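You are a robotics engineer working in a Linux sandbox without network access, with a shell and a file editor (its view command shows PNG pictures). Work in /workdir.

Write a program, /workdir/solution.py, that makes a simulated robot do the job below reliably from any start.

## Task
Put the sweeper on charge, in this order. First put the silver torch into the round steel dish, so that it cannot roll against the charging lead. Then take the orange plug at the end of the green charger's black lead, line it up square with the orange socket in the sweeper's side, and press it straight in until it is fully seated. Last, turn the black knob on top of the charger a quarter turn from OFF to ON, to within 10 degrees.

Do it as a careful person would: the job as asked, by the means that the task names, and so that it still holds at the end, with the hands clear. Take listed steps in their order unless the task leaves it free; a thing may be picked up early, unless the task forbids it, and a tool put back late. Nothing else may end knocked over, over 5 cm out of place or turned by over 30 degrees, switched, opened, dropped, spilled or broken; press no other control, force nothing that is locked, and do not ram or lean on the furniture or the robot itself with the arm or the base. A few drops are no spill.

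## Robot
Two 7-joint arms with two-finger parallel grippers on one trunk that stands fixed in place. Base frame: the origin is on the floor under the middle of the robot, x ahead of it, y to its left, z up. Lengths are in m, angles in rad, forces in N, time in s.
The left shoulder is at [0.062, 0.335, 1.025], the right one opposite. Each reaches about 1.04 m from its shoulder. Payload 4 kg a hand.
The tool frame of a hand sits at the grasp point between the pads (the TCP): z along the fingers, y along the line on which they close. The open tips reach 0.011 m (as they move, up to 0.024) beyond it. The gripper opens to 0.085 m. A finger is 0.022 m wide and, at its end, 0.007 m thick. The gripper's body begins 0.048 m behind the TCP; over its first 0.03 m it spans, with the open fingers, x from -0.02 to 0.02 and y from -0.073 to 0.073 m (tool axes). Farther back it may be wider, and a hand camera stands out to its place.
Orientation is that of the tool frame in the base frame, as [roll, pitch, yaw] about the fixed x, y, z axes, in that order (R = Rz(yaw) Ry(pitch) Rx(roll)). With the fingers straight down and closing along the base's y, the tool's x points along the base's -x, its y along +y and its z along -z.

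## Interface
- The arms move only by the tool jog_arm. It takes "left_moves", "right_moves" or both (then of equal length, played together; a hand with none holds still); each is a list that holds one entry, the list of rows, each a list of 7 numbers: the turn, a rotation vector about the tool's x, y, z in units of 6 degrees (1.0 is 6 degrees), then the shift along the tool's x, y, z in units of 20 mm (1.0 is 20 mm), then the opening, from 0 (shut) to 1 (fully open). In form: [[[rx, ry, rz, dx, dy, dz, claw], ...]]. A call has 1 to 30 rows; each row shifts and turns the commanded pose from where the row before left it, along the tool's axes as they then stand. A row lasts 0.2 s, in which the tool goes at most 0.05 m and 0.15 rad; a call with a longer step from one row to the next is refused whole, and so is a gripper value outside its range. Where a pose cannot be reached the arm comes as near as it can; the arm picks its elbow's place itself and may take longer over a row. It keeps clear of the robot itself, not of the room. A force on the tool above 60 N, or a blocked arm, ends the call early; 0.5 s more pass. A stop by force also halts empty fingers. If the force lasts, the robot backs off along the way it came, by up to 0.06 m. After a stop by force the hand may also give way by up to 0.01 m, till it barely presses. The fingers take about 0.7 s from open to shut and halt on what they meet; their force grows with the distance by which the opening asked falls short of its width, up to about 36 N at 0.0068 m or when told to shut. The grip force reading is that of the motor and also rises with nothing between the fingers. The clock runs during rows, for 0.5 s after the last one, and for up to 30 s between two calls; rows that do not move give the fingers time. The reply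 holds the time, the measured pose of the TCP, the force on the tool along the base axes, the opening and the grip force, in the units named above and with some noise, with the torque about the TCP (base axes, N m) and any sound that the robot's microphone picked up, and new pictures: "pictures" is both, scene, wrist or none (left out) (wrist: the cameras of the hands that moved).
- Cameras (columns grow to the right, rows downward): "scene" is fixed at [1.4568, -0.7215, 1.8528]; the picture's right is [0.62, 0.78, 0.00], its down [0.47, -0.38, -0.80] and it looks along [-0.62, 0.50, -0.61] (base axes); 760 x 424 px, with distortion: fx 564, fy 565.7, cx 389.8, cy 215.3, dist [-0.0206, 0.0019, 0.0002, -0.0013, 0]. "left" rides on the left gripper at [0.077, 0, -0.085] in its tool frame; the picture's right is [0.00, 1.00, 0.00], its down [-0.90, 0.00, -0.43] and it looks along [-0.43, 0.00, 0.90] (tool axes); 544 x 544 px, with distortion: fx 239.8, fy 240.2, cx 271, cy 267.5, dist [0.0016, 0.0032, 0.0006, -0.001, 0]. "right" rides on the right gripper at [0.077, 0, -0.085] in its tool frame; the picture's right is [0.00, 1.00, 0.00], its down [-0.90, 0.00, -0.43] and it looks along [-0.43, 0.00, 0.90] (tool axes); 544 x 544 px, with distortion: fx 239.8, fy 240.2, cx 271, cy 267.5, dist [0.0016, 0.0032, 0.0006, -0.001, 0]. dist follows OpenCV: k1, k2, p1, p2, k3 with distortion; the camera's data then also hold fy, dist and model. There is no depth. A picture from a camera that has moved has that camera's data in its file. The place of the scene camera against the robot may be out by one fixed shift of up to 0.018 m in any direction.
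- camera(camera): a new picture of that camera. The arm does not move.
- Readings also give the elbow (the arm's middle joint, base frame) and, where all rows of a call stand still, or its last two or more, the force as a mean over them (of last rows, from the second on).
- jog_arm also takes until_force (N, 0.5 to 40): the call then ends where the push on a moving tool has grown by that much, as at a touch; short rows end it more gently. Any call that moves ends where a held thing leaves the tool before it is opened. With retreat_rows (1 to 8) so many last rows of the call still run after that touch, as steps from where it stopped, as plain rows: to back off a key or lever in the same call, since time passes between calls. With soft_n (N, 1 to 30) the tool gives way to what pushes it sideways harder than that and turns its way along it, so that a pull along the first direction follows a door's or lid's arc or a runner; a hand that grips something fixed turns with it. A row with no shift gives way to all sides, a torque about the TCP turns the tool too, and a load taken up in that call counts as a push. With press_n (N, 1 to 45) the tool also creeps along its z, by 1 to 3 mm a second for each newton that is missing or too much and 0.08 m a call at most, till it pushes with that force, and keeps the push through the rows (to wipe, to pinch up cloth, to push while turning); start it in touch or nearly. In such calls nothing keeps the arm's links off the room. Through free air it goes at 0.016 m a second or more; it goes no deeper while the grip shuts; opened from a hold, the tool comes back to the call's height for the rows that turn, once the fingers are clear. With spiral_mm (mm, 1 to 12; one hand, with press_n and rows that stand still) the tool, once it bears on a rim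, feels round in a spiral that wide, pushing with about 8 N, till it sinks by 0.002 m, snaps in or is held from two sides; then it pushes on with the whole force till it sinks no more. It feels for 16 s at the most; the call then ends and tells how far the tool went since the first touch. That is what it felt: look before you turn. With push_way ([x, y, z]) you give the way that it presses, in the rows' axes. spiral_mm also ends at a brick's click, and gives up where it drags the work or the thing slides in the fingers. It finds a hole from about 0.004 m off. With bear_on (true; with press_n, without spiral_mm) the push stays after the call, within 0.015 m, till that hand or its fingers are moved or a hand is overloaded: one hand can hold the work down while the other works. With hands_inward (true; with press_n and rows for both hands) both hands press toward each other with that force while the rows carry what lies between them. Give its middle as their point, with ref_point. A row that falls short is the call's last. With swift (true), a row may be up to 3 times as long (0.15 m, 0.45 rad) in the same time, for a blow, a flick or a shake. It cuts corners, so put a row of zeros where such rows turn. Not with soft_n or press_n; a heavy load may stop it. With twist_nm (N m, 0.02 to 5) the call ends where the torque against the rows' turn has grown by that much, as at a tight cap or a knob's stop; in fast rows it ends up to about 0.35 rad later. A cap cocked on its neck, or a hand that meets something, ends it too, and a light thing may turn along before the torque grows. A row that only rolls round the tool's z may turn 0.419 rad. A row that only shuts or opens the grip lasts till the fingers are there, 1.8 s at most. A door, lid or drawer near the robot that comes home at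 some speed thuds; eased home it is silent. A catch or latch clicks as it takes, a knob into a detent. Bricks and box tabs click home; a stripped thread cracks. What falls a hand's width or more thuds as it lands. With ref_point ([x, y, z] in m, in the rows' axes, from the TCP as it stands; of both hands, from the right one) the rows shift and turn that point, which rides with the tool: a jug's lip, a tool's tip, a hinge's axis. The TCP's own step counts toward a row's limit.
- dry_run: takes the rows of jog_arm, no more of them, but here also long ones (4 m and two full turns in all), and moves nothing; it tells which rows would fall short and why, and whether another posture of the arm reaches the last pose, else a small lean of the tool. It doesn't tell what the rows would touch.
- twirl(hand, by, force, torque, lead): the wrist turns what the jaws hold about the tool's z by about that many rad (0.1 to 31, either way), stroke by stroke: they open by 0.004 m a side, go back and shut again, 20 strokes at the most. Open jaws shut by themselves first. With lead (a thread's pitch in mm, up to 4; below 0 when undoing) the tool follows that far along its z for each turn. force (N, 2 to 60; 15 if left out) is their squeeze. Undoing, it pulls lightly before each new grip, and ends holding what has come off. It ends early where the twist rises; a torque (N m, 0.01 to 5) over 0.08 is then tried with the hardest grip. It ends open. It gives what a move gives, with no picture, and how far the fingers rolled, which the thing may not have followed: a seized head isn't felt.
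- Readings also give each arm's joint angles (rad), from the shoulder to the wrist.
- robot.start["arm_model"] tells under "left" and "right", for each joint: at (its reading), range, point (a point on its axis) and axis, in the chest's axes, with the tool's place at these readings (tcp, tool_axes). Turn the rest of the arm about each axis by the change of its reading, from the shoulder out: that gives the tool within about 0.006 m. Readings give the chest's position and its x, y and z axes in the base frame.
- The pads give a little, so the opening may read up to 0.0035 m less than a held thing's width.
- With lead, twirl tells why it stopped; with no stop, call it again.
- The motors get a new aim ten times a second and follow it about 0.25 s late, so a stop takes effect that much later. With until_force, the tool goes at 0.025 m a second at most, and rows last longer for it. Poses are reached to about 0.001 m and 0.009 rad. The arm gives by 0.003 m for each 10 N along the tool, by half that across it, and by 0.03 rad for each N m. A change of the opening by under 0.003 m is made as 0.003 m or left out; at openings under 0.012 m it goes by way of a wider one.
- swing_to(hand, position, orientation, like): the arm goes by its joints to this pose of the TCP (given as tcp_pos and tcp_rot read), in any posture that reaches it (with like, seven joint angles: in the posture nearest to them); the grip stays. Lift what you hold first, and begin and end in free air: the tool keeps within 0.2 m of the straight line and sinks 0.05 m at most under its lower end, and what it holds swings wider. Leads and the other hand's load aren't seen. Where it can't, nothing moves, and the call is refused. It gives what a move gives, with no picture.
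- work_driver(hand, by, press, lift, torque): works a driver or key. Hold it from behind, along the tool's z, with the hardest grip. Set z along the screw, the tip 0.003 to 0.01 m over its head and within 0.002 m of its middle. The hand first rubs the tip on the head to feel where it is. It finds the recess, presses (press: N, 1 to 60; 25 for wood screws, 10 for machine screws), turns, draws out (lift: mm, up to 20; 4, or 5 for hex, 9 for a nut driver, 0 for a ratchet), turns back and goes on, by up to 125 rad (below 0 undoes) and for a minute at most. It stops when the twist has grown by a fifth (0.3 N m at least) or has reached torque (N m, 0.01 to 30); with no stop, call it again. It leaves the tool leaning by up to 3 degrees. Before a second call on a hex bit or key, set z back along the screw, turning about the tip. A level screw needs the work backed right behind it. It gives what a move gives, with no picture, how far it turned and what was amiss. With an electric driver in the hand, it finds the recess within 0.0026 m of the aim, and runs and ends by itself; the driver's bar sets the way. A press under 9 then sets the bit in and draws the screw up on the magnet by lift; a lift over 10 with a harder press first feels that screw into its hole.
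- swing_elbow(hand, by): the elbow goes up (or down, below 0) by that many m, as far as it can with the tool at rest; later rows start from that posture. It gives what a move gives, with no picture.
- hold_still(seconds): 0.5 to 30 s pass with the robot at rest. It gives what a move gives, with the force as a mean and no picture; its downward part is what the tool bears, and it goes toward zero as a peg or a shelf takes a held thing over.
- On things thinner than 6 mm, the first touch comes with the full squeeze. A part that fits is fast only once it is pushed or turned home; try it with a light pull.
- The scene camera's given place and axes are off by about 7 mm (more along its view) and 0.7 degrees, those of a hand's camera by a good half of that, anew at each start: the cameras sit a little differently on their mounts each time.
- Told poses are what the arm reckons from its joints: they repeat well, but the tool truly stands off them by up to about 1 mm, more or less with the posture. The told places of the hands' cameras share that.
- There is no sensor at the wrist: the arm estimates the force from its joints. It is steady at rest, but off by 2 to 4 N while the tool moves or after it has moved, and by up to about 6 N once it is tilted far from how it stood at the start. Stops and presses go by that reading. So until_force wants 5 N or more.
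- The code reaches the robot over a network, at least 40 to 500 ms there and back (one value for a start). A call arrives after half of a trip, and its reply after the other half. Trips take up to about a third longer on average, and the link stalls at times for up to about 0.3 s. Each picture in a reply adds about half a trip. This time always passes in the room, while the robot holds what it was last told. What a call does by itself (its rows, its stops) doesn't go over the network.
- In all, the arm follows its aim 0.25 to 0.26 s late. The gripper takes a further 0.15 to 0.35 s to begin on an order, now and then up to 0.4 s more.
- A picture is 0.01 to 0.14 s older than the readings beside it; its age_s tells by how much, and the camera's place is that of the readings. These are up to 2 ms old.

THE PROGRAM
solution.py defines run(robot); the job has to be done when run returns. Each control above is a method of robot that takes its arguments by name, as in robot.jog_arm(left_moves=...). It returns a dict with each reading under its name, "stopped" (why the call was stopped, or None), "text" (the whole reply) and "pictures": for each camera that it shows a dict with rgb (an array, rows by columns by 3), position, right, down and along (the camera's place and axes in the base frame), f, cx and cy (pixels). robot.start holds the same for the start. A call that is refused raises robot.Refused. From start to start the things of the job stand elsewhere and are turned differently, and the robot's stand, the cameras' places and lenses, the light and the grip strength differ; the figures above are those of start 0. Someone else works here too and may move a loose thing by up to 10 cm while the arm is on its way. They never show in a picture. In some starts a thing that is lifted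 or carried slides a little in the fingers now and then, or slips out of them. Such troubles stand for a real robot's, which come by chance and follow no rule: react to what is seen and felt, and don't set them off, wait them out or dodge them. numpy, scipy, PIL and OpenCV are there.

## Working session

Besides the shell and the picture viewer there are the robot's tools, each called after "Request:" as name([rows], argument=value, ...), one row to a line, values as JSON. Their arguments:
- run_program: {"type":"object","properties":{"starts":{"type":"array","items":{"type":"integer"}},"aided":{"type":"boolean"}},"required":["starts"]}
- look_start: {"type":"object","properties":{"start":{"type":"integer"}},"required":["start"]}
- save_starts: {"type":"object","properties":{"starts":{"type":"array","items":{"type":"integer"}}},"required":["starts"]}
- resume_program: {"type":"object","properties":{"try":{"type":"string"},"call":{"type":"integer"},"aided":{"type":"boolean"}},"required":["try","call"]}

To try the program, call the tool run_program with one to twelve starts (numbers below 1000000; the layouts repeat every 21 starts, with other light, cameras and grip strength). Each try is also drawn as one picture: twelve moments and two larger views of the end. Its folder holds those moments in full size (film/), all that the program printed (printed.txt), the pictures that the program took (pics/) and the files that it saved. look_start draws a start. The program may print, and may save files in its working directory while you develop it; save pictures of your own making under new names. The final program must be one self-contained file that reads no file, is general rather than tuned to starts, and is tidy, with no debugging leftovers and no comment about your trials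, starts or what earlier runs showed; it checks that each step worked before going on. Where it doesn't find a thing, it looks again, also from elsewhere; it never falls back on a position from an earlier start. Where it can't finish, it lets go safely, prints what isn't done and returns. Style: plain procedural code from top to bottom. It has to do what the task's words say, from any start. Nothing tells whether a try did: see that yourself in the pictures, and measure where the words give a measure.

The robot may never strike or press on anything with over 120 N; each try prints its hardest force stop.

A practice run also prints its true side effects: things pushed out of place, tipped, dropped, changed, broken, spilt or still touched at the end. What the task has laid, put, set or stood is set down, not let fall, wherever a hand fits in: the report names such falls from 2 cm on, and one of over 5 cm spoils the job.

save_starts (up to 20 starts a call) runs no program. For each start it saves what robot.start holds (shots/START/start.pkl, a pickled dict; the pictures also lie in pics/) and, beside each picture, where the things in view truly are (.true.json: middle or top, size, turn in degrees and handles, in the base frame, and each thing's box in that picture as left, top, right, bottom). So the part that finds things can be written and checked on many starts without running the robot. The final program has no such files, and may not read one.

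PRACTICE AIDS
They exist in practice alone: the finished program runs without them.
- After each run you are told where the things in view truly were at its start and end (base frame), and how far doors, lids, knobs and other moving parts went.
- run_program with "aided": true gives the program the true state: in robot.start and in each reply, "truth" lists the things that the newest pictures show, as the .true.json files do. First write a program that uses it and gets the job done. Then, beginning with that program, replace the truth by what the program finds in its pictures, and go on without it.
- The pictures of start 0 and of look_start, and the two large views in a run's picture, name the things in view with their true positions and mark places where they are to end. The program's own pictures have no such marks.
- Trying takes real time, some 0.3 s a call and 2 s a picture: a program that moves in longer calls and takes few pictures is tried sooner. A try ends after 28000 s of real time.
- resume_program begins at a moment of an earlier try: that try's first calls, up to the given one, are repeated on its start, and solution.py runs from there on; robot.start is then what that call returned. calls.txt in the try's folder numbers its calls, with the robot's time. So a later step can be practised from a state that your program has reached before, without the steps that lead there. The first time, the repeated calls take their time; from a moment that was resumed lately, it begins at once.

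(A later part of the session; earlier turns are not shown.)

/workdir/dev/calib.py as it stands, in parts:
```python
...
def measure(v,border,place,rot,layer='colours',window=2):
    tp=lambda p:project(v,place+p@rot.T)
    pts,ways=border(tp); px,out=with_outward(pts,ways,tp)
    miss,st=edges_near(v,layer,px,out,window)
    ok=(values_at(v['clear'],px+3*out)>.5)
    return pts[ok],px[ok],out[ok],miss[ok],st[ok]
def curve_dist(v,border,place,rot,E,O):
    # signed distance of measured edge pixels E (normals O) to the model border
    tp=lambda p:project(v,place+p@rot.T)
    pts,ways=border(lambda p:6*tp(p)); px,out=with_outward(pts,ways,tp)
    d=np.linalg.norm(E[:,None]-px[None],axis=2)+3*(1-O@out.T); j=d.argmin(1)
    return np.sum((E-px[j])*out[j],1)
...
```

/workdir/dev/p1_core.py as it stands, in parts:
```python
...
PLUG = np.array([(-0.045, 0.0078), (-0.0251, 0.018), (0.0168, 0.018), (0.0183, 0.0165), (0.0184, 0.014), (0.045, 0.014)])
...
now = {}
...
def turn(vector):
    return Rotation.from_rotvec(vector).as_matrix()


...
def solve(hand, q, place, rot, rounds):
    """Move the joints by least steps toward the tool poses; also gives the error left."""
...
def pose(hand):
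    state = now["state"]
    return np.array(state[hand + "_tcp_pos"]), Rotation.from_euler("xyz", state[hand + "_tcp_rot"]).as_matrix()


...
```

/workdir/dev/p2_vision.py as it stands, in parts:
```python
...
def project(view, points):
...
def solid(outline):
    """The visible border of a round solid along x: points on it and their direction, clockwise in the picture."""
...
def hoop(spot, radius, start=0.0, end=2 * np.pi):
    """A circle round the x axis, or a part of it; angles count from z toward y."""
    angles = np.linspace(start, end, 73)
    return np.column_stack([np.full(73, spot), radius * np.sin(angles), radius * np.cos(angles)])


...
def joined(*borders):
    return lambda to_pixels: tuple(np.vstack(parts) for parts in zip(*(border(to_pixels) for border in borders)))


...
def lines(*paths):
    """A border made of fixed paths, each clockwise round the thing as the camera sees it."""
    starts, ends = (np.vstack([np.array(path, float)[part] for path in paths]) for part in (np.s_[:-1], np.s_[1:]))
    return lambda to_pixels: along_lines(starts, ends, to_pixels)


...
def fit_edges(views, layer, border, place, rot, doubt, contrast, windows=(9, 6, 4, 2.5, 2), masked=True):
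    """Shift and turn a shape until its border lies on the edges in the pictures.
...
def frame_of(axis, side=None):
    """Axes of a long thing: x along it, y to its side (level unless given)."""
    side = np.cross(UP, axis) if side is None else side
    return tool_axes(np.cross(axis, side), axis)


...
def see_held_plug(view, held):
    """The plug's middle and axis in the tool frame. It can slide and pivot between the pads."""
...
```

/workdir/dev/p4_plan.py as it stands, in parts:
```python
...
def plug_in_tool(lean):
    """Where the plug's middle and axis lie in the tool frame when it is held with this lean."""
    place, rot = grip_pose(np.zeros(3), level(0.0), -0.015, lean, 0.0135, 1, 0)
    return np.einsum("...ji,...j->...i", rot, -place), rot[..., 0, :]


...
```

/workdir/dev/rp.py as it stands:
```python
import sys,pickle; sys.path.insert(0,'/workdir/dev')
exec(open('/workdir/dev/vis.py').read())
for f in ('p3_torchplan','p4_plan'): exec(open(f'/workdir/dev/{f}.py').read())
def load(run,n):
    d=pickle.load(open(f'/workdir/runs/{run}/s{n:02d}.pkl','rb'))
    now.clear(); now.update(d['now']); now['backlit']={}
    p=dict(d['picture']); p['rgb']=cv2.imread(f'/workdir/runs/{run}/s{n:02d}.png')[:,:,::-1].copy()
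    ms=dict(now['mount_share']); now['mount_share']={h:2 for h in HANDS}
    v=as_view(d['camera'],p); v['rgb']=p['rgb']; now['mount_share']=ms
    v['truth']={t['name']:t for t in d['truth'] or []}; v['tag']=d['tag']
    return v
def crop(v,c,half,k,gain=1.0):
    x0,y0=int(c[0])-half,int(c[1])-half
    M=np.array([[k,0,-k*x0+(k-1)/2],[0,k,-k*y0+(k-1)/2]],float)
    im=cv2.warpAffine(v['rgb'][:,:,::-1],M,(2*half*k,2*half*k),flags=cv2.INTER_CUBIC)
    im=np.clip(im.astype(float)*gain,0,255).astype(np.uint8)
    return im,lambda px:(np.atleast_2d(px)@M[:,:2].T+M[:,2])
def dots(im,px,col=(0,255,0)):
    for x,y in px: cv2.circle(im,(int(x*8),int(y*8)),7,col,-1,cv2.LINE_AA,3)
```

View /workdir/dev/m1.png

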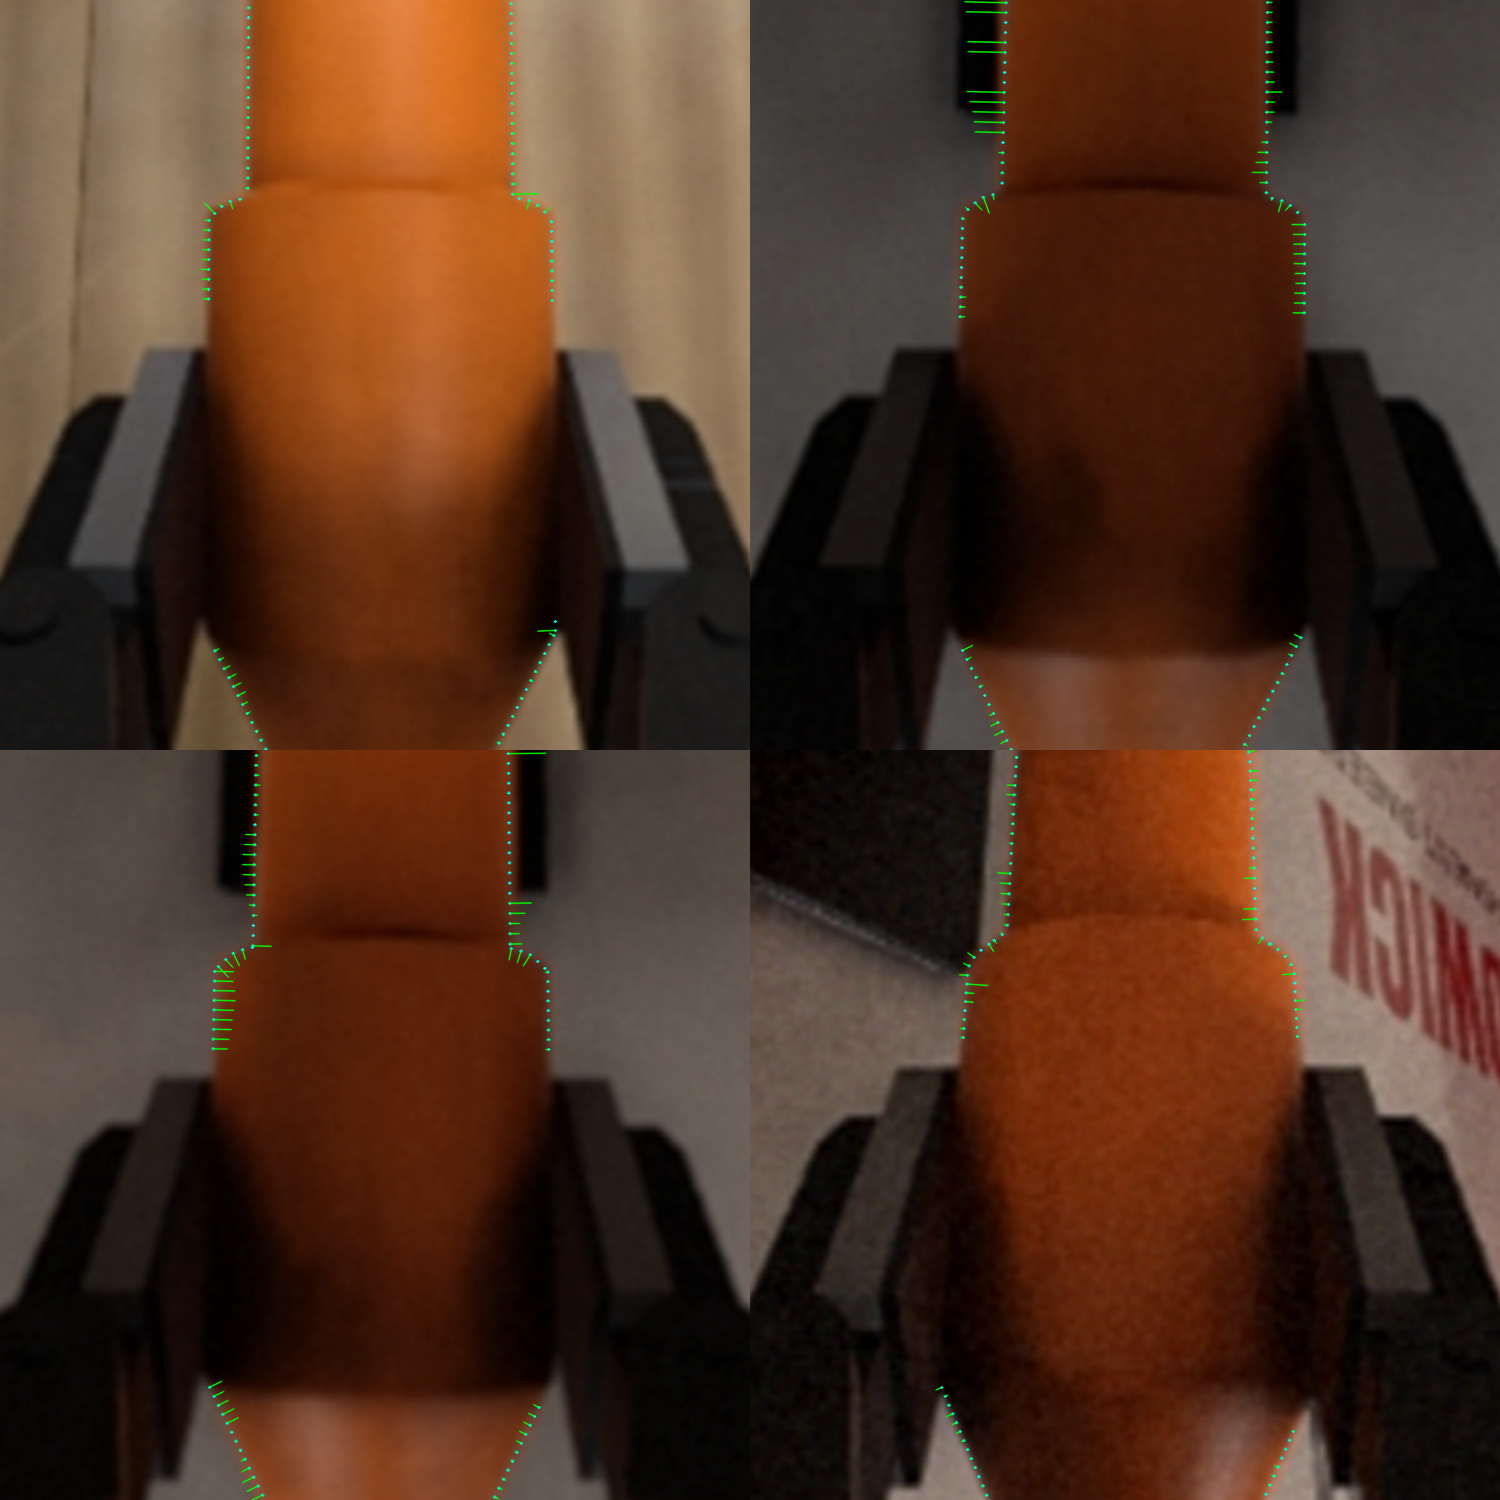

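```bash
cd /workdir/dev; cat > t_held2.py <<'E'
exec(open('/workdir/dev/calib.py').read())
import glob,os,re
data=[]
for f in sorted(glob.glob('/workdir/runs/01[1-9]*/s??.pkl')+glob.glob('/workdir/runs/0[2-9]*/s??.pkl')):
    run,n=f.split('/')[-2],int(f[-6:-4])
    d=pickle.load(open(f,'rb'))
    if d['tag'] not in ('plug_in','line_up','carry_plug'): continue
    t=[t for t in d['truth'] or [] if t['name']=='orange charge plug']
    if not t: continue
    v=load(run,n); p,R=pose(v['camera'])
    try: held=see_held_plug(dict(v,clear=v['clear'].copy()),plug_in_tool(0.66))
    except Trouble: print('miss',run,n); continue
    data.append(dict(run=run,n=n,v=v,p=p,R=R,held=held,t=t[0],mount=dict(now['mount'])))
pickle.dump(data,open('/tmp/held.pkl','wb')); print(len(data))
E
python3 t_held2.py
cat > t_held3.py <<'E'
exec(open('/workdir/dev/calib.py').read())
data=pickle.load(open('/tmp/held.pkl','rb'))
def fit(d,border,layer='colours',contrast=25):
    now['mount']=d['mount']; p,R,held=d['p'],d['R'],d['held']
    m,r,s=fit_edges([d['v']],layer,border,p+R@held[0],frame_of(R@held[1],R[:,1]),[0.008,0.002,0.005,0,0.25,0.02],contrast,(2.5,2,2))
    return m,r,s
def err(d,m,r):
    # signed lean error: measured lean minus true lean
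    R=d['R']; tilt=np.degrees(np.arccos(-r[2,0])); T=d['t']['tilt']
    sw=(turn(R[:,1]*-0.001)@r[:,0]); g=(np.degrees(np.arccos(-sw[2]))-tilt)/np.degrees(0.001)
    return tilt,T,g
front=lambda: lines(hoop(0.0183,0.0165,0.68*np.pi,1.32*np.pi))
back=lambda: lines(hoop(-0.0251,0.018,0.68*np.pi,1.32*np.pi))
B={'sil':solid(PLUG),'+f':joined(solid(PLUG),front()),'+b':joined(solid(PLUG),back()),'+fb':joined(solid(PLUG),front(),back())}
if __name__=='__main__':
  for d in data:
    out=[]
    for k,b in B.items():
        m,r,s=fit(d,b,contrast=15); tilt,T,g=err(d,m,r)
        out.append('%s %5.1f lean %4.1f (%.2f)'%(k,tilt-T if T>20 else tilt*np.sign(-g),np.degrees(np.arcsin((r[:,0]@d['R'])[2])),s))
    print(d['run'],'%2d'%d['n'],'T %3d g %4.1f'%(T,g),' | '.join(out))
E
python3 t_held3.py
```

```text
miss 011_start0 16
miss 011_start1 16
miss 011_start2 16
miss 011_start6 16
miss 012_start2 16
81
011_start0  9 T  91 g -1.0 sil   1.2 lean 39.9 (0.98) | +f   2.5 lean 38.7 (0.97) | +b   1.2 lean 39.9 (0.82) | +fb   2.4 lean 38.7 (0.83)
011_start0 10 T  60 g -0.6 sil   0.7 lean 40.4 (0.98) | +f   1.8 lean 38.6 (0.95) | +b   0.5 lean 40.7 (0.90) | +fb   0.4 lean 40.9 (0.85)
011_start0 11 T   1 g -1.0 sil   3.5 lean 38.9 (0.85) | +f   3.4 lean 38.9 (0.84) | +b   3.4 lean 38.9 (0.73) | +fb   3.4 lean 38.9 (0.74)
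011_start0 12 T   5 g  1.0 sil  -5.1 lean 43.7 (0.98) | +f  -3.4 lean 42.0 (0.94) | +b  -4.8 lean 43.4 (0.84) | +fb  -4.4 lean 43.0 (0.76)
011_start0 13 T   1 g -1.0 sil  -0.2 lean 43.2 (0.94) | +f   1.8 lean 41.3 (0.93) | +b   0.6 lean 42.5 (0.82) | +fb   1.7 lean 41.4 (0.81)
011_start0 14 T   1 g -1.0 sil  -0.6 lean 44.1 (0.83) | +f   1.9 lean 41.6 (0.86) | +b   0.1 lean 43.3 (0.74) | +fb   1.9 lean 41.6 (0.75)
011_start0 15 T   0 g -1.0 sil   8.1 lean 35.6 (0.56) | +f   7.6 lean 36.1 (0.59) | +b   7.8 lean 35.9 (0.48) | +fb   7.6 lean 36.1 (0.52)
011_start1  9 T  90 g -1.0 sil   2.3 lean 39.7 (0.97) | +f   2.7 lean 39.3 (0.96) | +b   2.2 lean 39.8 (0.80) | +fb   2.7 lean 39.3 (0.81)
011_start1 10 T  60 g -0.6 sil   1.1 lean 40.1 (0.98) | +f   1.5 lean 39.5 (0.92) | +b   0.8 lean 40.5 (0.86) | +fb   1.2 lean 40.0 (0.84)
011_start1 11 T   1 g -0.9 sil   2.6 lean 39.3 (0.85) | +f   2.1 lean 39.7 (0.84) | +b   2.8 lean 39.0 (0.71) | +fb   2.2 lean 39.7 (0.72)
011_start1 12 T   2 g  1.0 sil  -2.1 lean 41.4 (0.96) | +f   0.5 lean 39.3 (0.92) | +b  -1.8 lean 41.2 (0.95) | +fb  -1.8 lean 41.1 (0.85)
011_start1 13 T   1 g -1.0 sil   0.1 lean 41.0 (0.90) | +f   2.1 lean 39.1 (0.88) | +b   0.3 lean 40.8 (0.89) | +fb   0.4 lean 40.7 (0.79)
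011_start1 14 T   1 g -1.0 sil   0.4 lean 40.8 (0.85) | +f   2.0 lean 39.1 (0.86) | +b   0.4 lean 40.7 (0.83) | +fb   1.9 lean 39.2 (0.77)
011_start1 15 T   0 g  0.5 sil   0.7 lean 39.9 (0.56) | +f   3.4 lean 37.0 (0.57) | +b   0.6 lean 39.9 (0.62) | +fb  -0.6 lean 40.6 (0.64)
011_start2  9 T  90 g -1.0 sil   2.4 lean 39.4 (0.99) | +f   3.4 lean 38.5 (0.99) | +b   0.6 lean 41.3 (0.88) | +fb   3.4 lean 38.5 (0.84)
011_start2 10 T  55 g -0.8 sil   3.3 lean 34.2 (0.92) | +f   3.0 lean 34.6 (0.91) | +b   3.7 lean 33.8 (0.77) | +fb   3.0 lean 34.6 (0.79)
011_start2 11 T   4 g -1.0 sil   6.0 lean 36.0 (0.90) | +f   6.8 lean 35.3 (0.93) | +b   4.8 lean 37.3 (0.83) | +fb   6.8 lean 35.3 (0.79)
011_start2 12 T   2 g  0.3 sil  -1.4 lean 37.3 (0.96) | +f  -0.1 lean 35.9 (0.92) | +b  -2.0 lean 37.9 (0.86) | +fb  -0.1 lean 35.9 (0.79)
011_start2 13 T   1 g -0.2 sil  -0.1 lean 37.2 (0.92) | +f   1.2 lean 35.9 (0.96) | +b  -0.5 lean 37.6 (0.85) | +fb   0.1 lean 37.1 (0.81)
011_start2 14 T   1 g -1.0 sil   0.7 lean 36.9 (0.92) | +f   1.7 lean 35.8 (0.92) | +b  -0.2 lean 37.5 (0.82) | +fb   1.5 lean 36.0 (0.80)
011_start2 15 T   0 g -0.2 sil   2.3 lean 34.6 (0.58) | +f   3.0 lean 34.0 (0.63) | +b   1.1 lean 36.0 (0.59) | +fb   0.6 lean 36.7 (0.66)
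011_start6  9 T  90 g -1.0 sil   2.2 lean 39.7 (1.00) | +f   2.9 lean 39.1 (0.94) | +b   2.2 lean 39.7 (0.83) | +fb   2.9 lean 39.1 (0.80)
011_start6 10 T  53 g -0.8 sil   2.2 lean 38.2 (0.92) | +f   2.0 lean 38.6 (0.93) | +b   1.8 lean 38.9 (0.79) | +fb   2.0 lean 38.5 (0.80)
011_start6 11 T   0 g -1.0 sil   2.5 lean 39.4 (0.92) | +f   2.9 lean 38.9 (0.91) | +b   1.5 lean 40.4 (0.84) | +fb   2.5 lean 39.3 (0.80)
011_start6 12 T   6 g  1.0 sil  -4.8 lean 44.1 (0.93) | +f  -4.4 lean 43.7 (0.93) | +b  -4.6 lean 43.9 (0.83) | +fb  -4.5 lean 43.8 (0.84)
011_start6 13 T   2 g -0.9 sil  -0.1 lean 43.9 (0.95) | +f   0.3 lean 43.6 (0.94) | +b   0.1 lean 43.8 (0.83) | +fb   0.3 lean 43.6 (0.85)
011_start6 14 T   2 g -0.9 sil  -0.4 lean 44.1 (0.95) | +f   0.4 lean 43.4 (0.92) | +b   0.2 lean 43.8 (0.84) | +fb   0.4 lean 43.4 (0.83)
011_start6 15 T   0 g -1.0 sil   2.6 lean 42.0 (0.56) | +f   3.3 lean 41.3 (0.63) | +b   1.9 lean 42.7 (0.55) | +fb   1.7 lean 42.9 (0.58)
012_start2  9 T  90 g -1.0 sil   0.2 lean 47.6 (0.99) | +f   1.6 lean 46.2 (0.93) | +b  -0.3 lean 48.1 (0.88) | +fb   0.4 lean 47.3 (0.81)
012_start2 10 T  72 g -0.3 sil   0.2 lean 49.2 (0.96) | +f   0.9 lean 47.4 (0.90) | +b   0.2 lean 49.2 (0.81) | +fb   0.9 lean 47.3 (0.79)
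012_start2 11 T   2 g  0.4 sil  -1.8 lean 49.7 (0.85) | +f  -0.9 lean 48.3 (0.87) | +b  -1.9 lean 49.8 (0.77) | +fb  -1.0 lean 48.5 (0.73)
012_start2 12 T   0 g -1.0 sil   0.3 lean 49.6 (0.95) | +f   1.8 lean 48.1 (0.94) | +b  -0.1 lean 49.9 (0.81) | +fb   1.7 lean 48.2 (0.80)
012_start2 13 T   0 g -1.0 sil  -0.1 lean 49.8 (0.90) | +f   1.5 lean 48.2 (0.91) | +b  -0.4 lean 50.1 (0.76) | +fb   1.5 lean 48.2 (0.76)
012_start2 14 T   0 g -1.0 sil   0.2 lean 49.5 (0.91) | +f   2.2 lean 47.5 (0.89) | +b   0.1 lean 49.6 (0.75) | +fb   2.2 lean 47.5 (0.75)
012_start2 15 T   0 g -1.0 sil   2.7 lean 47.3 (0.54) | +f   3.0 lean 47.0 (0.61) | +b   2.1 lean 47.9 (0.45) | +fb   3.1 lean 46.9 (0.52)
013_start2  9 T  91 g -1.0 sil   2.2 lean 38.9 (0.98) | +f   2.2 lean 39.0 (0.96) | +b   2.1 lean 39.1 (0.82) | +fb   2.2 lean 39.0 (0.82)
013_start2 10 T  76 g -0.3 sil   0.0 lean 39.3 (0.89) | +f   0.1 lean 39.1 (0.87) | +b  -0.3 lean 40.3 (0.82) | +fb   0.1 lean 39.3 (0.75)
013_start2 11 T   4 g  1.0 sil  -3.9 lean 45.7 (0.91) | +f  -2.4 lean 44.3 (0.86) | +b  -2.8 lean 44.7 (0.83) | +fb  -2.8 lean 44.6 (0.81)
013_start2 12 T   4 g  1.0 sil  -3.9 lean 49.4 (0.94) | +f  -2.8 lean 48.4 (0.91) | +b  -3.7 lean 49.3 (0.78) | +fb  -3.0 lean 48.6 (0.79)
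013_start2 13 T   0 g -1.0 sil  -0.2 lean 49.5 (0.95) | +f   1.4 lean 48.0 (0.92) | +b   0.1 lean 49.3 (0.80) | +fb   1.5 lean 47.9 (0.78)
013_start2 14 T   0 g -1.0 sil   0.5 lean 48.8 (0.92) | +f   2.1 lean 47.2 (0.92) | +b   0.4 lean 48.9 (0.79) | +fb   2.2 lean 47.1 (0.78)
013_start3 15 T  91 g -1.0 sil   2.7 lean 32.5 (0.99) | +f   3.1 lean 32.1 (0.96) | +b   2.7 lean 32.5 (0.82) | +fb   3.1 lean 32.1 (0.82)
013_start3 16 T  61 g -0.6 sil   0.6 lean 34.0 (0.93) | +f   1.7 lean 32.5 (0.80) | +b   0.0 lean 35.1 (0.90) | +fb   1.7 lean 32.6 (0.71)
013_start3 17 T   1 g -0.9 sil   3.7 lean 32.3 (0.83) | +f   3.2 lean 32.9 (0.81) | +b   3.7 lean 32.3 (0.69) | +fb   3.2 lean 32.9 (0.69)
013_start3 18 T   3 g  1.0 sil  -2.2 lean 34.7 (0.99) | +f  -0.5 lean 32.9 (0.96) | +b  -3.8 lean 36.3 (0.93) | +fb  -3.8 lean 36.3 (0.86)
013_start3 19 T   2 g -1.0 sil   0.3 lean 34.2 (0.89) | +f   1.8 lean 32.7 (0.87) | +b  -1.6 lean 36.0 (0.90) | +fb   1.7 lean 32.8 (0.75)
013_start3 20 T   2 g -1.0 sil  -0.3 lean 34.0 (0.82) | +f   1.3 lean 32.7 (0.89) | +b  -2.3 lean 36.2 (0.77) | +fb   1.2 lean 32.7 (0.76)
013_start4 18 T  94 g -1.0 sil   3.0 lean 28.7 (0.99) | +f   3.2 lean 28.5 (0.93) | +b   3.0 lean 28.7 (0.83) | +fb   3.2 lean 28.5 (0.80)
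013_start4 19 T  63 g -0.6 sil   1.7 lean 29.1 (0.96) | +f   1.9 lean 28.8 (0.95) | +b   1.3 lean 29.7 (0.83) | +fb   1.9 lean 28.8 (0.83)
013_start4 20 T   5 g -1.0 sil   7.2 lean 29.2 (0.89) | +f   7.4 lean 28.9 (0.84) | +b   7.1 lean 29.2 (0.73) | +fb   7.5 lean 28.9 (0.72)
013_start4 21 T   3 g  1.0 sil  -2.1 lean 31.0 (0.95) | +f   0.5 lean 28.6 (0.93) | +b  -3.1 lean 32.1 (0.96) | +fb  -3.3 lean 32.2 (0.90)
013_start4 22 T   1 g  1.0 sil  -0.2 lean 30.6 (0.89) | +f   2.0 lean 28.6 (0.94) | +b  -1.4 lean 31.9 (0.90) | +fb  -1.6 lean 32.2 (0.83)
013_start4 23 T   1 g -1.0 sil   1.3 lean 29.7 (0.88) | +f   2.4 lean 28.6 (0.85) | +b  -1.4 lean 32.1 (0.86) | +fb   2.4 lean 28.6 (0.73)
013_start4 24 T   3 g -0.2 sil  -1.4 lean 31.0 (0.89) | +f   0.4 lean 29.5 (0.92) | +b  -3.3 lean 32.9 (0.89) | +fb   0.4 lean 29.5 (0.79)
013_start4 25 T   2 g -0.9 sil   0.6 lean 30.1 (0.92) | +f   0.8 lean 29.8 (0.90) | +b  -0.4 lean 30.9 (0.78) | +fb   0.8 lean 29.8 (0.77)
013_start4 26 T   3 g  0.4 sil  -0.7 lean 30.6 (0.90) | +f  -0.0 lean 30.0 (0.90) | +b  -3.4 lean 33.4 (0.89) | +fb  -0.0 lean 30.0 (0.78)
013_start5 14 T  90 g -1.0 sil   2.3 lean 33.5 (0.97) | +f   2.8 lean 32.9 (0.94) | +b   2.3 lean 33.5 (0.82) | +fb   2.8 lean 32.9 (0.80)
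013_start5 15 T  60 g -0.6 sil   1.3 lean 34.2 (0.94) | +f   1.9 lean 33.1 (0.90) | +b   0.8 lean 34.9 (0.87) | +fb   0.9 lean 34.8 (0.79)
013_start5 16 T   1 g -0.9 sil   3.0 lean 33.1 (0.85) | +f   2.8 lean 33.3 (0.82) | +b   3.0 lean 33.1 (0.71) | +fb   2.8 lean 33.3 (0.70)
013_start5 17 T   3 g  1.0 sil  -2.8 lean 35.8 (0.92) | +f   1.2 lean 32.5 (0.89) | +b  -2.9 lean 35.9 (0.91) | +fb  -2.9 lean 36.0 (0.81)
013_start5 18 T   0 g -0.0 sil   0.4 lean 35.3 (0.90) | +f   3.1 lean 32.5 (0.89) | +b   0.3 lean 35.6 (0.88) | +fb   0.3 lean 35.6 (0.76)
013_start5 19 T   0 g -1.0 sil   2.9 lean 32.6 (0.81) | +f   3.0 lean 32.4 (0.78) | +b   2.9 lean 32.5 (0.69) | +fb   3.3 lean 32.2 (0.69)
013_start5 20 T   3 g  0.4 sil  -0.5 lean 33.0 (0.83) | +f  -0.3 lean 32.6 (0.81) | +b  -1.0 lean 33.5 (0.72) | +fb  -0.3 lean 32.6 (0.69)
013_start5 21 T   4 g  0.9 sil  -0.9 lean 33.0 (0.84) | +f  -0.6 lean 32.7 (0.81) | +b  -1.1 lean 33.3 (0.70) | +fb  -0.6 lean 32.8 (0.69)
013_start5 22 T   5 g  1.0 sil  -2.8 lean 35.6 (0.90) | +f  -2.3 lean 35.1 (0.86) | +b  -5.0 lean 37.8 (0.84) | +fb  -2.2 lean 35.1 (0.73)
013_start6  9 T  90 g -1.0 sil   2.4 lean 39.5 (0.98) | +f   2.9 lean 39.0 (0.91) | +b   2.4 lean 39.5 (0.81) | +fb   2.9 lean 39.0 (0.78)
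013_start6 10 T  73 g -0.3 sil   1.1 lean 38.7 (0.94) | +f   1.2 lean 38.7 (0.91) | +b   0.9 lean 39.5 (0.80) | +fb   1.1 lean 38.7 (0.77)
013_start6 11 T   1 g -0.9 sil   2.2 lean 39.9 (0.88) | +f   2.7 lean 39.4 (0.88) | +b   1.3 lean 41.0 (0.84) | +fb   2.2 lean 40.0 (0.77)
013_start6 12 T   1 g -1.0 sil   0.5 lean 40.2 (0.97) | +f   1.0 lean 39.8 (0.96) | +b  -0.5 lean 41.3 (0.87) | +fb   1.0 lean 39.8 (0.82)
013_start6 13 T   2 g -0.4 sil  -0.8 lean 40.7 (0.85) | +f   0.2 lean 39.8 (0.86) | +b  -1.6 lean 41.5 (0.78) | +fb   0.2 lean 39.8 (0.74)
013_start6 14 T   2 g -1.0 sil   0.2 lean 40.4 (0.89) | +f   1.0 lean 39.5 (0.86) | +b  -0.8 lean 41.2 (0.82) | +fb   1.0 lean 39.5 (0.75)
013_start6 15 T   2 g -1.0 sil  -0.5 lean 40.4 (0.87) | +f   0.3 lean 39.6 (0.86) | +b  -1.4 lean 41.4 (0.75) | +fb   0.3 lean 39.7 (0.73)
013_start7 15 T  90 g -1.0 sil   3.3 lean 32.6 (0.97) | +f   3.4 lean 32.4 (0.94) | +b   3.3 lean 32.6 (0.81) | +fb   3.4 lean 32.4 (0.81)
013_start7 16 T  61 g -0.6 sil   1.6 lean 32.8 (0.91) | +f   1.9 lean 32.3 (0.89) | +b   0.6 lean 34.4 (0.86) | +fb   1.9 lean 32.3 (0.76)
013_start7 17 T   1 g -0.9 sil   3.3 lean 32.9 (0.88) | +f   3.5 lean 32.7 (0.85) | +b   3.2 lean 33.1 (0.75) | +fb   3.5 lean 32.7 (0.74)
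013_start7 18 T   2 g  1.0 sil  -0.8 lean 33.9 (0.96) | +f   0.9 lean 32.3 (0.91) | +b  -2.2 lean 35.4 (0.91) | +fb  -1.3 lean 34.4 (0.82)
013_start7 19 T   2 g -1.0 sil   0.7 lean 33.1 (0.94) | +f   1.8 lean 32.0 (0.91) | +b  -1.3 lean 35.1 (0.88) | +fb   1.7 lean 32.1 (0.79)
013_start7 20 T   2 g -1.0 sil   0.6 lean 32.7 (0.95) | +f   1.3 lean 32.0 (0.94) | +b  -1.8 lean 35.1 (0.87) | +fb   1.3 lean 32.0 (0.80)
013_start7 21 T   3 g -0.7 sil   0.4 lean 32.5 (0.98) | +f   0.6 lean 32.1 (0.95) | +b  -0.4 lean 32.7 (0.82) | +fb   0.6 lean 32.1 (0.81)
013_start7 22 T   3 g -1.0 sil  -0.1 lean 32.5 (0.98) | +f   0.3 lean 32.2 (0.91) | +b  -0.3 lean 32.8 (0.81) | +fb   0.3 lean 32.2 (0.80)
013_start7 23 T   3 g -1.0 sil  -0.1 lean 32.6 (0.98) | +f   0.4 lean 32.2 (0.96) | +b  -0.1 lean 32.6 (0.81) | +fb   0.4 lean 32.2 (0.82)
```

```bash
cd /workdir/dev; cat > t_held4.py <<'E'
exec(open('/workdir/dev/t_held3.py').read().split("if __name__")[0])
data=[d for d in data if not (d['run'][:3] in('011','012') and d['n']==15)]
names='x0 rt xt Rb xc xs rs Rn x1 fs fr'.split()
P=np.array([-0.045,0.0078,-0.0251,0.018,0.0168,0.0183,0.0165,0.014,0.045,0.0183,0.0165])
prior=np.array([5e-4,5e-4,1e-3,1e-4,1e-3,1e-3,1e-3,5e-4,5e-4,1e-3,1e-5]); P0=P.copy()
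def outl(P): return np.array([(P[0],P[1]),(P[2],P[3]),(P[4],P[3]),(P[5],P[6]),(P[5]+1e-4,P[7]),(P[8],P[7])])
def bord(P): return joined(solid(outl(P)),lines(hoop(P[9],P[10],0.68*np.pi,1.32*np.pi)))
def tiltof(a): return np.degrees(np.arccos(-a[2]))
for d in data:
    m,r,s=fit(d,bord(P),contrast=15); d['m'],d['r']=m,r
    T=d['t']['tilt']; ang=np.radians(np.arange(-8,8,0.05)); ts=np.array([tiltof(turn(d['R'][:,1]*a)@r[:,0]) for a in ang])
    lean=np.array([np.degrees(np.arcsin(((turn(d['R'][:,1]*a)@r[:,0])@d['R'])[2])) for a in ang]); l0=np.degrees(np.arcsin((r[:,0]@d['R'])[2]))
    like=(np.abs(ts-T)<0.65)*np.exp(-.5*((lean-l0-2.5)/1.2)**2)+1e-12
    d['lean']=(like*lean).sum()/like.sum(); d['sl']=np.sqrt((like*(lean-d['lean'])**2).sum()/like.sum())+0.3
for it in range(4):
    H=np.diag(1/prior**2); g=(P0-P)/prior**2; store=[]
    for d in data:
        now['mount']=d['mount']; v=d['v']; m,r=d['m'],d['r']; b=bord(P)
        pts,px,out,miss,st=measure(v,b,m,r); k=(st>12)&(np.abs(miss)<1.5)
        E=px[k]+miss[k,None]*out[k]; O=out[k]; e0=curve_dist(v,b,m,r,E,O)
        Jp=np.array([(curve_dist(v,b,m+r@s[:3],r@turn(s[3:]),E,O)-e0)/s.sum() for s in np.diag([1e-4]*3+[2e-3]*3)[[0,1,2,4,5]]]).T
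        Js=np.array([(curve_dist(v,bord(P+s),m,r,E,O)-e0)/5e-5 for s in 5e-5*np.eye(len(P))]).T
        w=1/(1+(e0/0.5)**2)**2/1.0**2*(np.abs(Js).max(1)<6000)
        J=np.hstack([Jp,Js]); A=J.T@(w[:,None]*J); y=-J.T@(w*e0)
        l0=np.degrees(np.arcsin((r[:,0]@d['R'])[2])); dl=(np.degrees(np.arcsin(((r@turn([0,1e-3,0]))[:,0]@d['R'])[2]))-l0)/1e-3
        A[3,3]+=dl**2/d['sl']**2; y[3]+=dl*(d['lean']-l0)/d['sl']**2
        A[:3,:3]+=np.eye(3)/0.0015**2; y[:3]+=(np.array(d['t']['centre'])-m)@r/0.0015**2
        Ai=np.linalg.inv(A[:5,:5]); H+=A[5:,5:]-A[5:,:5]@Ai@A[:5,5:]; g+=y[5:]-A[5:,:5]@Ai@y[:5]; store.append((Ai,A,y))
    dP=np.linalg.solve(H,g); P=P+dP
    for d,(Ai,A,y) in zip(data,store):
        s=Ai@(y[:5]-A[:5,5:]@dP); d['m']=d['m']+d['r']@s[:3]; d['r']=d['r']@turn([0,s[3],s[4]])
    print(dict(zip(names,np.round(P*1000,2))))
pickle.dump((P,[(d['run'],d['n'],d['lean']) for d in data]),open('/tmp/P.pkl','wb'))
res=[]
for d in data:
    m,r,s=fit(d,bord(P),contrast=15); l=np.degrees(np.arcsin((r[:,0]@d['R'])[2])); res.append([l-d['lean'],*((m-d['t']['centre'])@r*1000),s])
    print(d['run'],d['n'],'%.1f'%d['lean'],np.round(res[-1],2))
print(np.mean(res,0),np.std(res,0))
E
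time python3 t_held4.py
```

```text
{'x0': np.float64(-44.86), 'rt': np.float64(7.68), 'xt': np.float64(-24.88), 'Rb': np.float64(18.06), 'xc': np.float64(16.73), 'xs': np.float64(17.79), 'rs': np.float64(16.99), 'Rn': np.float64(14.18), 'x1': np.float64(45.03), 'fs': np.float64(17.63), 'fr': np.float64(16.5)}
{'x0': np.float64(-44.86), 'rt': np.float64(7.72), 'xt': np.float64(-24.88), 'Rb': np.float64(18.08), 'xc': np.float64(16.84), 'xs': np.float64(17.7), 'rs': np.float64(17.11), 'Rn': np.float64(14.22), 'x1': np.float64(45.06), 'fs': np.float64(17.55), 'fr': np.float64(16.5)}
{'x0': np.float64(-44.86), 'rt': np.float64(7.75), 'xt': np.float64(-24.88), 'Rb': np.float64(18.08), 'xc': np.float64(16.88), 'xs': np.float64(17.65), 'rs': np.float64(17.17), 'Rn': np.float64(14.22), 'x1': np.float64(45.04), 'fs': np.float64(17.51), 'fr': np.float64(16.5)}
{'x0': np.float64(-44.85), 'rt': np.float64(7.76), 'xt': np.float64(-24.89), 'Rb': np.float64(18.08), 'xc': np.float64(16.9), 'xs': np.float64(17.64), 'rs': np.float64(17.19), 'Rn': np.float64(14.23), 'x1': np.float64(45.04), 'fs': np.float64(17.5), 'fr': np.float64(16.5)}
011_start0 9 41.1 [ 0.03 -0.   -0.89  0.9   0.92]
011_start0 10 41.5 [-0.22 -0.29 -0.89  0.22  0.95]
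011_start0 11 41.9 [-0.52 -0.24 -0.93 -0.52  0.87]
011_start0 12 43.7 [ 0.24  0.73 -0.57 -0.13  0.94]
011_start0 13 43.5 [ 0.31 -0.23 -0.9  -0.39  0.93]
011_start0 14 43.8 [ 0.26  0.59 -1.11  0.38  0.89]
011_start1 9 42.0 [-0.02 -0.8   0.48  1.74  0.96]
011_start1 10 42.0 [ 0.07 -0.23 -1.67  0.39  0.91]
011_start1 11 41.9 [ 0.31  0.22 -0.69 -1.91  0.83]
011_start1 12 41.4 [ 0.27  0.23 -0.3  -0.16  0.93]
011_start1 13 41.4 [ 0.25  0.68 -0.44 -1.45  0.93]
011_start1 14 41.4 [ 0.26  0.34  0.22 -0.82  0.91]
011_start2 9 41.8 [-0.62 -1.1  -0.18  1.26  0.96]
011_start2 10 38.2 [-0.75 -1.07  1.86  0.78  0.91]
011_start2 11 38.1 [-0.09  0.48  1.14 -0.46  0.9 ]
011_start2 12 37.9 [ 0.72  0.25  0.93 -0.51  0.91]
011_start2 13 37.8 [ 0.67  0.23  0.96 -0.51  0.94]
011_start2 14 38.0 [ 0.6   0.13  0.89 -0.54  0.89]
011_start6 9 41.9 [-0.33  0.08  0.78 -0.85  0.94]
011_start6 10 41.1 [-0.09 -0.27 -0.48 -0.05  0.93]
011_start6 11 41.8 [-0.37 -0.05 -0.23 -0.18  0.9 ]
011_start6 12 45.4 [ 0.68 -0.35 -0.35 -0.1   0.95]
011_start6 13 45.8 [ 0.08 -0.42 -0.33 -0.35  0.93]
011_start6 14 45.8 [-0.07 -0.4  -0.81 -0.03  0.96]
012_start2 9 47.8 [ 0.62 -1.13 -0.22  0.32  0.94]
012_start2 10 50.0 [-0.17  0.13 -1.05 -0.84  0.94]
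012_start2 11 50.0 [ 0.52  0.56  1.22 -0.32  0.91]
012_start2 12 49.9 [ 0.47  1.34  1.11 -0.65  0.93]
012_start2 13 49.8 [ 0.63  0.76  0.83 -1.1   0.93]
012_start2 14 49.8 [ 0.2   1.07  0.85 -0.97  0.91]
013_start2 9 41.2 [ 0.04 -0.97 -0.09  0.74  0.94]
013_start2 10 40.8 [ 0.93  0.05 -1.12 -1.48  0.93]
013_start2 11 46.0 [ 0.84  0.83  1.01 -1.32  0.88]
013_start2 12 49.7 [ 0.37  0.4   0.94 -1.21  0.91]
013_start2 13 49.5 [ 0.68  1.45  1.06 -0.97  0.92]
013_start2 14 49.3 [ 0.17  0.85  1.65 -0.86  0.94]
013_start3 15 35.2 [-0.4   0.35  0.12  0.59  0.98]
013_start3 16 35.4 [-0.12 -0.1  -0.12  0.55  0.93]
013_start3 17 35.8 [-0.33  0.12 -0.51 -0.27  0.83]
013_start3 18 35.5 [-0.17 -0.14 -1.21 -0.08  0.96]
013_start3 19 35.9 [-0.73  0.2  -0.83 -0.21  0.89]
013_start3 20 35.7 [-0.5  -0.37 -0.25  0.38  0.9 ]
013_start4 18 31.6 [-0.58 -2.18 -1.73  1.4   0.92]
013_start4 19 31.7 [-0.47  0.05 -2.23  0.38  0.94]
013_start4 20 31.4 [ 0.03 -0.48 -0.28 -1.46  0.84]
013_start4 21 31.8 [-0.68  0.16  0.41 -0.72  0.93]
013_start4 22 30.9 [ 0.12 -0.04 -0.49 -0.26  0.89]
013_start4 23 30.9 [ 0.01 -0.64 -0.17 -0.11  0.84]
013_start4 24 32.5 [-0.51  0.25 -0.26 -0.06  0.9 ]
013_start4 25 32.5 [-0.23 -0.43 -0.77 -0.58  0.86]
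013_start4 26 32.9 [-0.38  0.05 -0.69 -0.17  0.87]
013_start5 14 35.7 [-0.22  0.42 -0.01  0.32  0.95]
013_start5 15 36.2 [-0.53  0.93  1.66  0.37  0.88]
013_start5 16 35.9 [-0.14 -0.21  1.29 -0.56  0.82]
013_start5 17 35.9 [-0.74 -0.32  1.63  0.64  0.91]
013_start5 18 35.6 [-0.48 -0.5   0.72 -0.1   0.9 ]
013_start5 19 35.4 [-0.32  0.23  0.46  0.84  0.84]
013_start5 20 35.5 [-0.23 -0.14  1.12  0.89  0.86]
013_start5 21 36.1 [-0.76 -0.1   1.58  0.4   0.86]
013_start5 22 37.8 [-0.13  0.06  0.86  0.67  0.87]
013_start6 9 41.8 [-0.41  0.57  0.66 -0.69  0.93]
013_start6 10 41.6 [-0.39 -1.05 -0.64  0.56  0.91]
013_start6 11 41.9 [ 0.3  -0.58 -0.6  -0.01  0.93]
013_start6 12 41.6 [ 0.63 -0.33 -0.67  0.24  0.93]
013_start6 13 41.9 [ 0.22  0.19 -0.04  0.34  0.82]
013_start6 14 42.4 [-0.57 -0.69 -0.64 -0.55  0.85]
013_start6 15 42.0 [ 0.03 -0.59 -1.03 -0.64  0.84]
013_start7 15 35.7 [-0.68 -1.35  0.46  0.98  0.96]
013_start7 16 35.4 [-0.41 -0.7  -0.25  0.62  0.88]
013_start7 17 35.8 [-0.78  0.36  0.34 -0.84  0.87]
013_start7 18 35.1 [-0.34  0.38  0.25 -0.55  0.94]
013_start7 19 35.2 [-0.56  0.57  0.64 -0.06  0.93]
013_start7 20 35.0 [-0.45  0.22 -0.18  0.06  0.95]
013_start7 21 35.5 [-0.85  0.36 -0.    0.4   0.96]
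013_start7 22 35.4 [-0.71  0.41 -0.05 -0.5   0.95]
013_start7 23 35.5 [-0.8   0.14  0.4  -0.14  0.94]
[-0.0955 -0.0142  0.0211 -0.1304  0.9096] [0.4602 0.6179 0.8784 0.7135 0.0383]
real	2m10.358s
user	2m0.289s
sys	0m12.096s
```

```bash
cd /workdir/dev; cat > t_held5.py <<'E'
exec(open('/workdir/dev/t_held3.py').read().split("if __name__")[0])
_,L=pickle.load(open('/tmp/P.pkl','rb')); L={(a,b):c for a,b,c in L}
data=[d for d in data if (d['run'],d['n']) in L]
for xs,rs in ((0.0175,0.0172),(0.0174,0.0172),(0.0173,0.0175)):
  O=np.array([(-0.045, 0.0078), (-0.0249, 0.0181), (0.0168, 0.0181), (xs, rs), (xs+1e-4, 0.0142), (0.045, 0.0142)])
  b=joined(solid(O),lines(hoop(*O[3],0.68*np.pi,1.32*np.pi)))
  res=[]
  for d in data:
    m,r,s=fit(d,b,contrast=15); l=np.degrees(np.arcsin((r[:,0]@d['R'])[2])); res.append([l,l-L[d['run'],d['n']],*((m-d['t']['centre'])@r*1000),s])
  res=np.array(res); print(xs,rs,np.mean(res,0),np.std(res,0),np.polyfit(res[:,0]-40,res[:,1],1))
E
python3 t_held5.py
```

```text
0.0175 0.0172 [38.8632 -0.7219  0.007   0.0176  0.0218  0.9138] [5.4823 0.4164 0.6265 0.8795 0.685  0.0437] [ 0.0363 -0.6807]
0.0174 0.0172 [39.096  -0.4892  0.046   0.0186  0.006   0.9143] [5.4695 0.4092 0.6235 0.8806 0.6916 0.0416] [ 0.034  -0.4584]
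0.0173 0.0175 [39.1376 -0.4475  0.0525  0.0175  0.0143  0.9149] [5.3932 0.3711 0.6205 0.8801 0.6905 0.0427] [ 0.0202 -0.4301]
```

```bash
cd /workdir/dev; sed -i 's/^for xs,rs in .*/for xs,rs in ((0.0171,0.0175),(0.0170,0.0177)):/; s/(0.0168, 0.0181)/(0.0166, 0.0181)/' t_held5.py; python3 t_held5.py
cat > t_knob.py <<'E'
exec(open('/workdir/dev/calib.py').read())
ims=[]
for run,n in (('013_start6',17),('013_start6',18),('013_start6',19),('013_start6',20)):
    v=load(run,n); k=v['truth']['charger switch']; c=np.array([*k['centre'][:2],1.011])
    im,f=crop(v,project(v,c),60,5,1.3); ims.append(im)
cv2.imwrite('m1.png',np.vstack([np.hstack(ims[:2]),np.hstack(ims[2:])]))
E
python3 t_knob.py
```

```text
0.0171 0.0175 [39.5809 -0.0042  0.129   0.0196 -0.0309  0.9103] [5.3787 0.3764 0.6142 0.8819 0.7083 0.0443] [0.0177 0.0032]
0.017 0.0177 [39.688   0.1029  0.1465  0.0203 -0.0318  0.9099] [5.3257 0.3576 0.6106 0.8803 0.7109 0.0455] [0.0078 0.1054]
```

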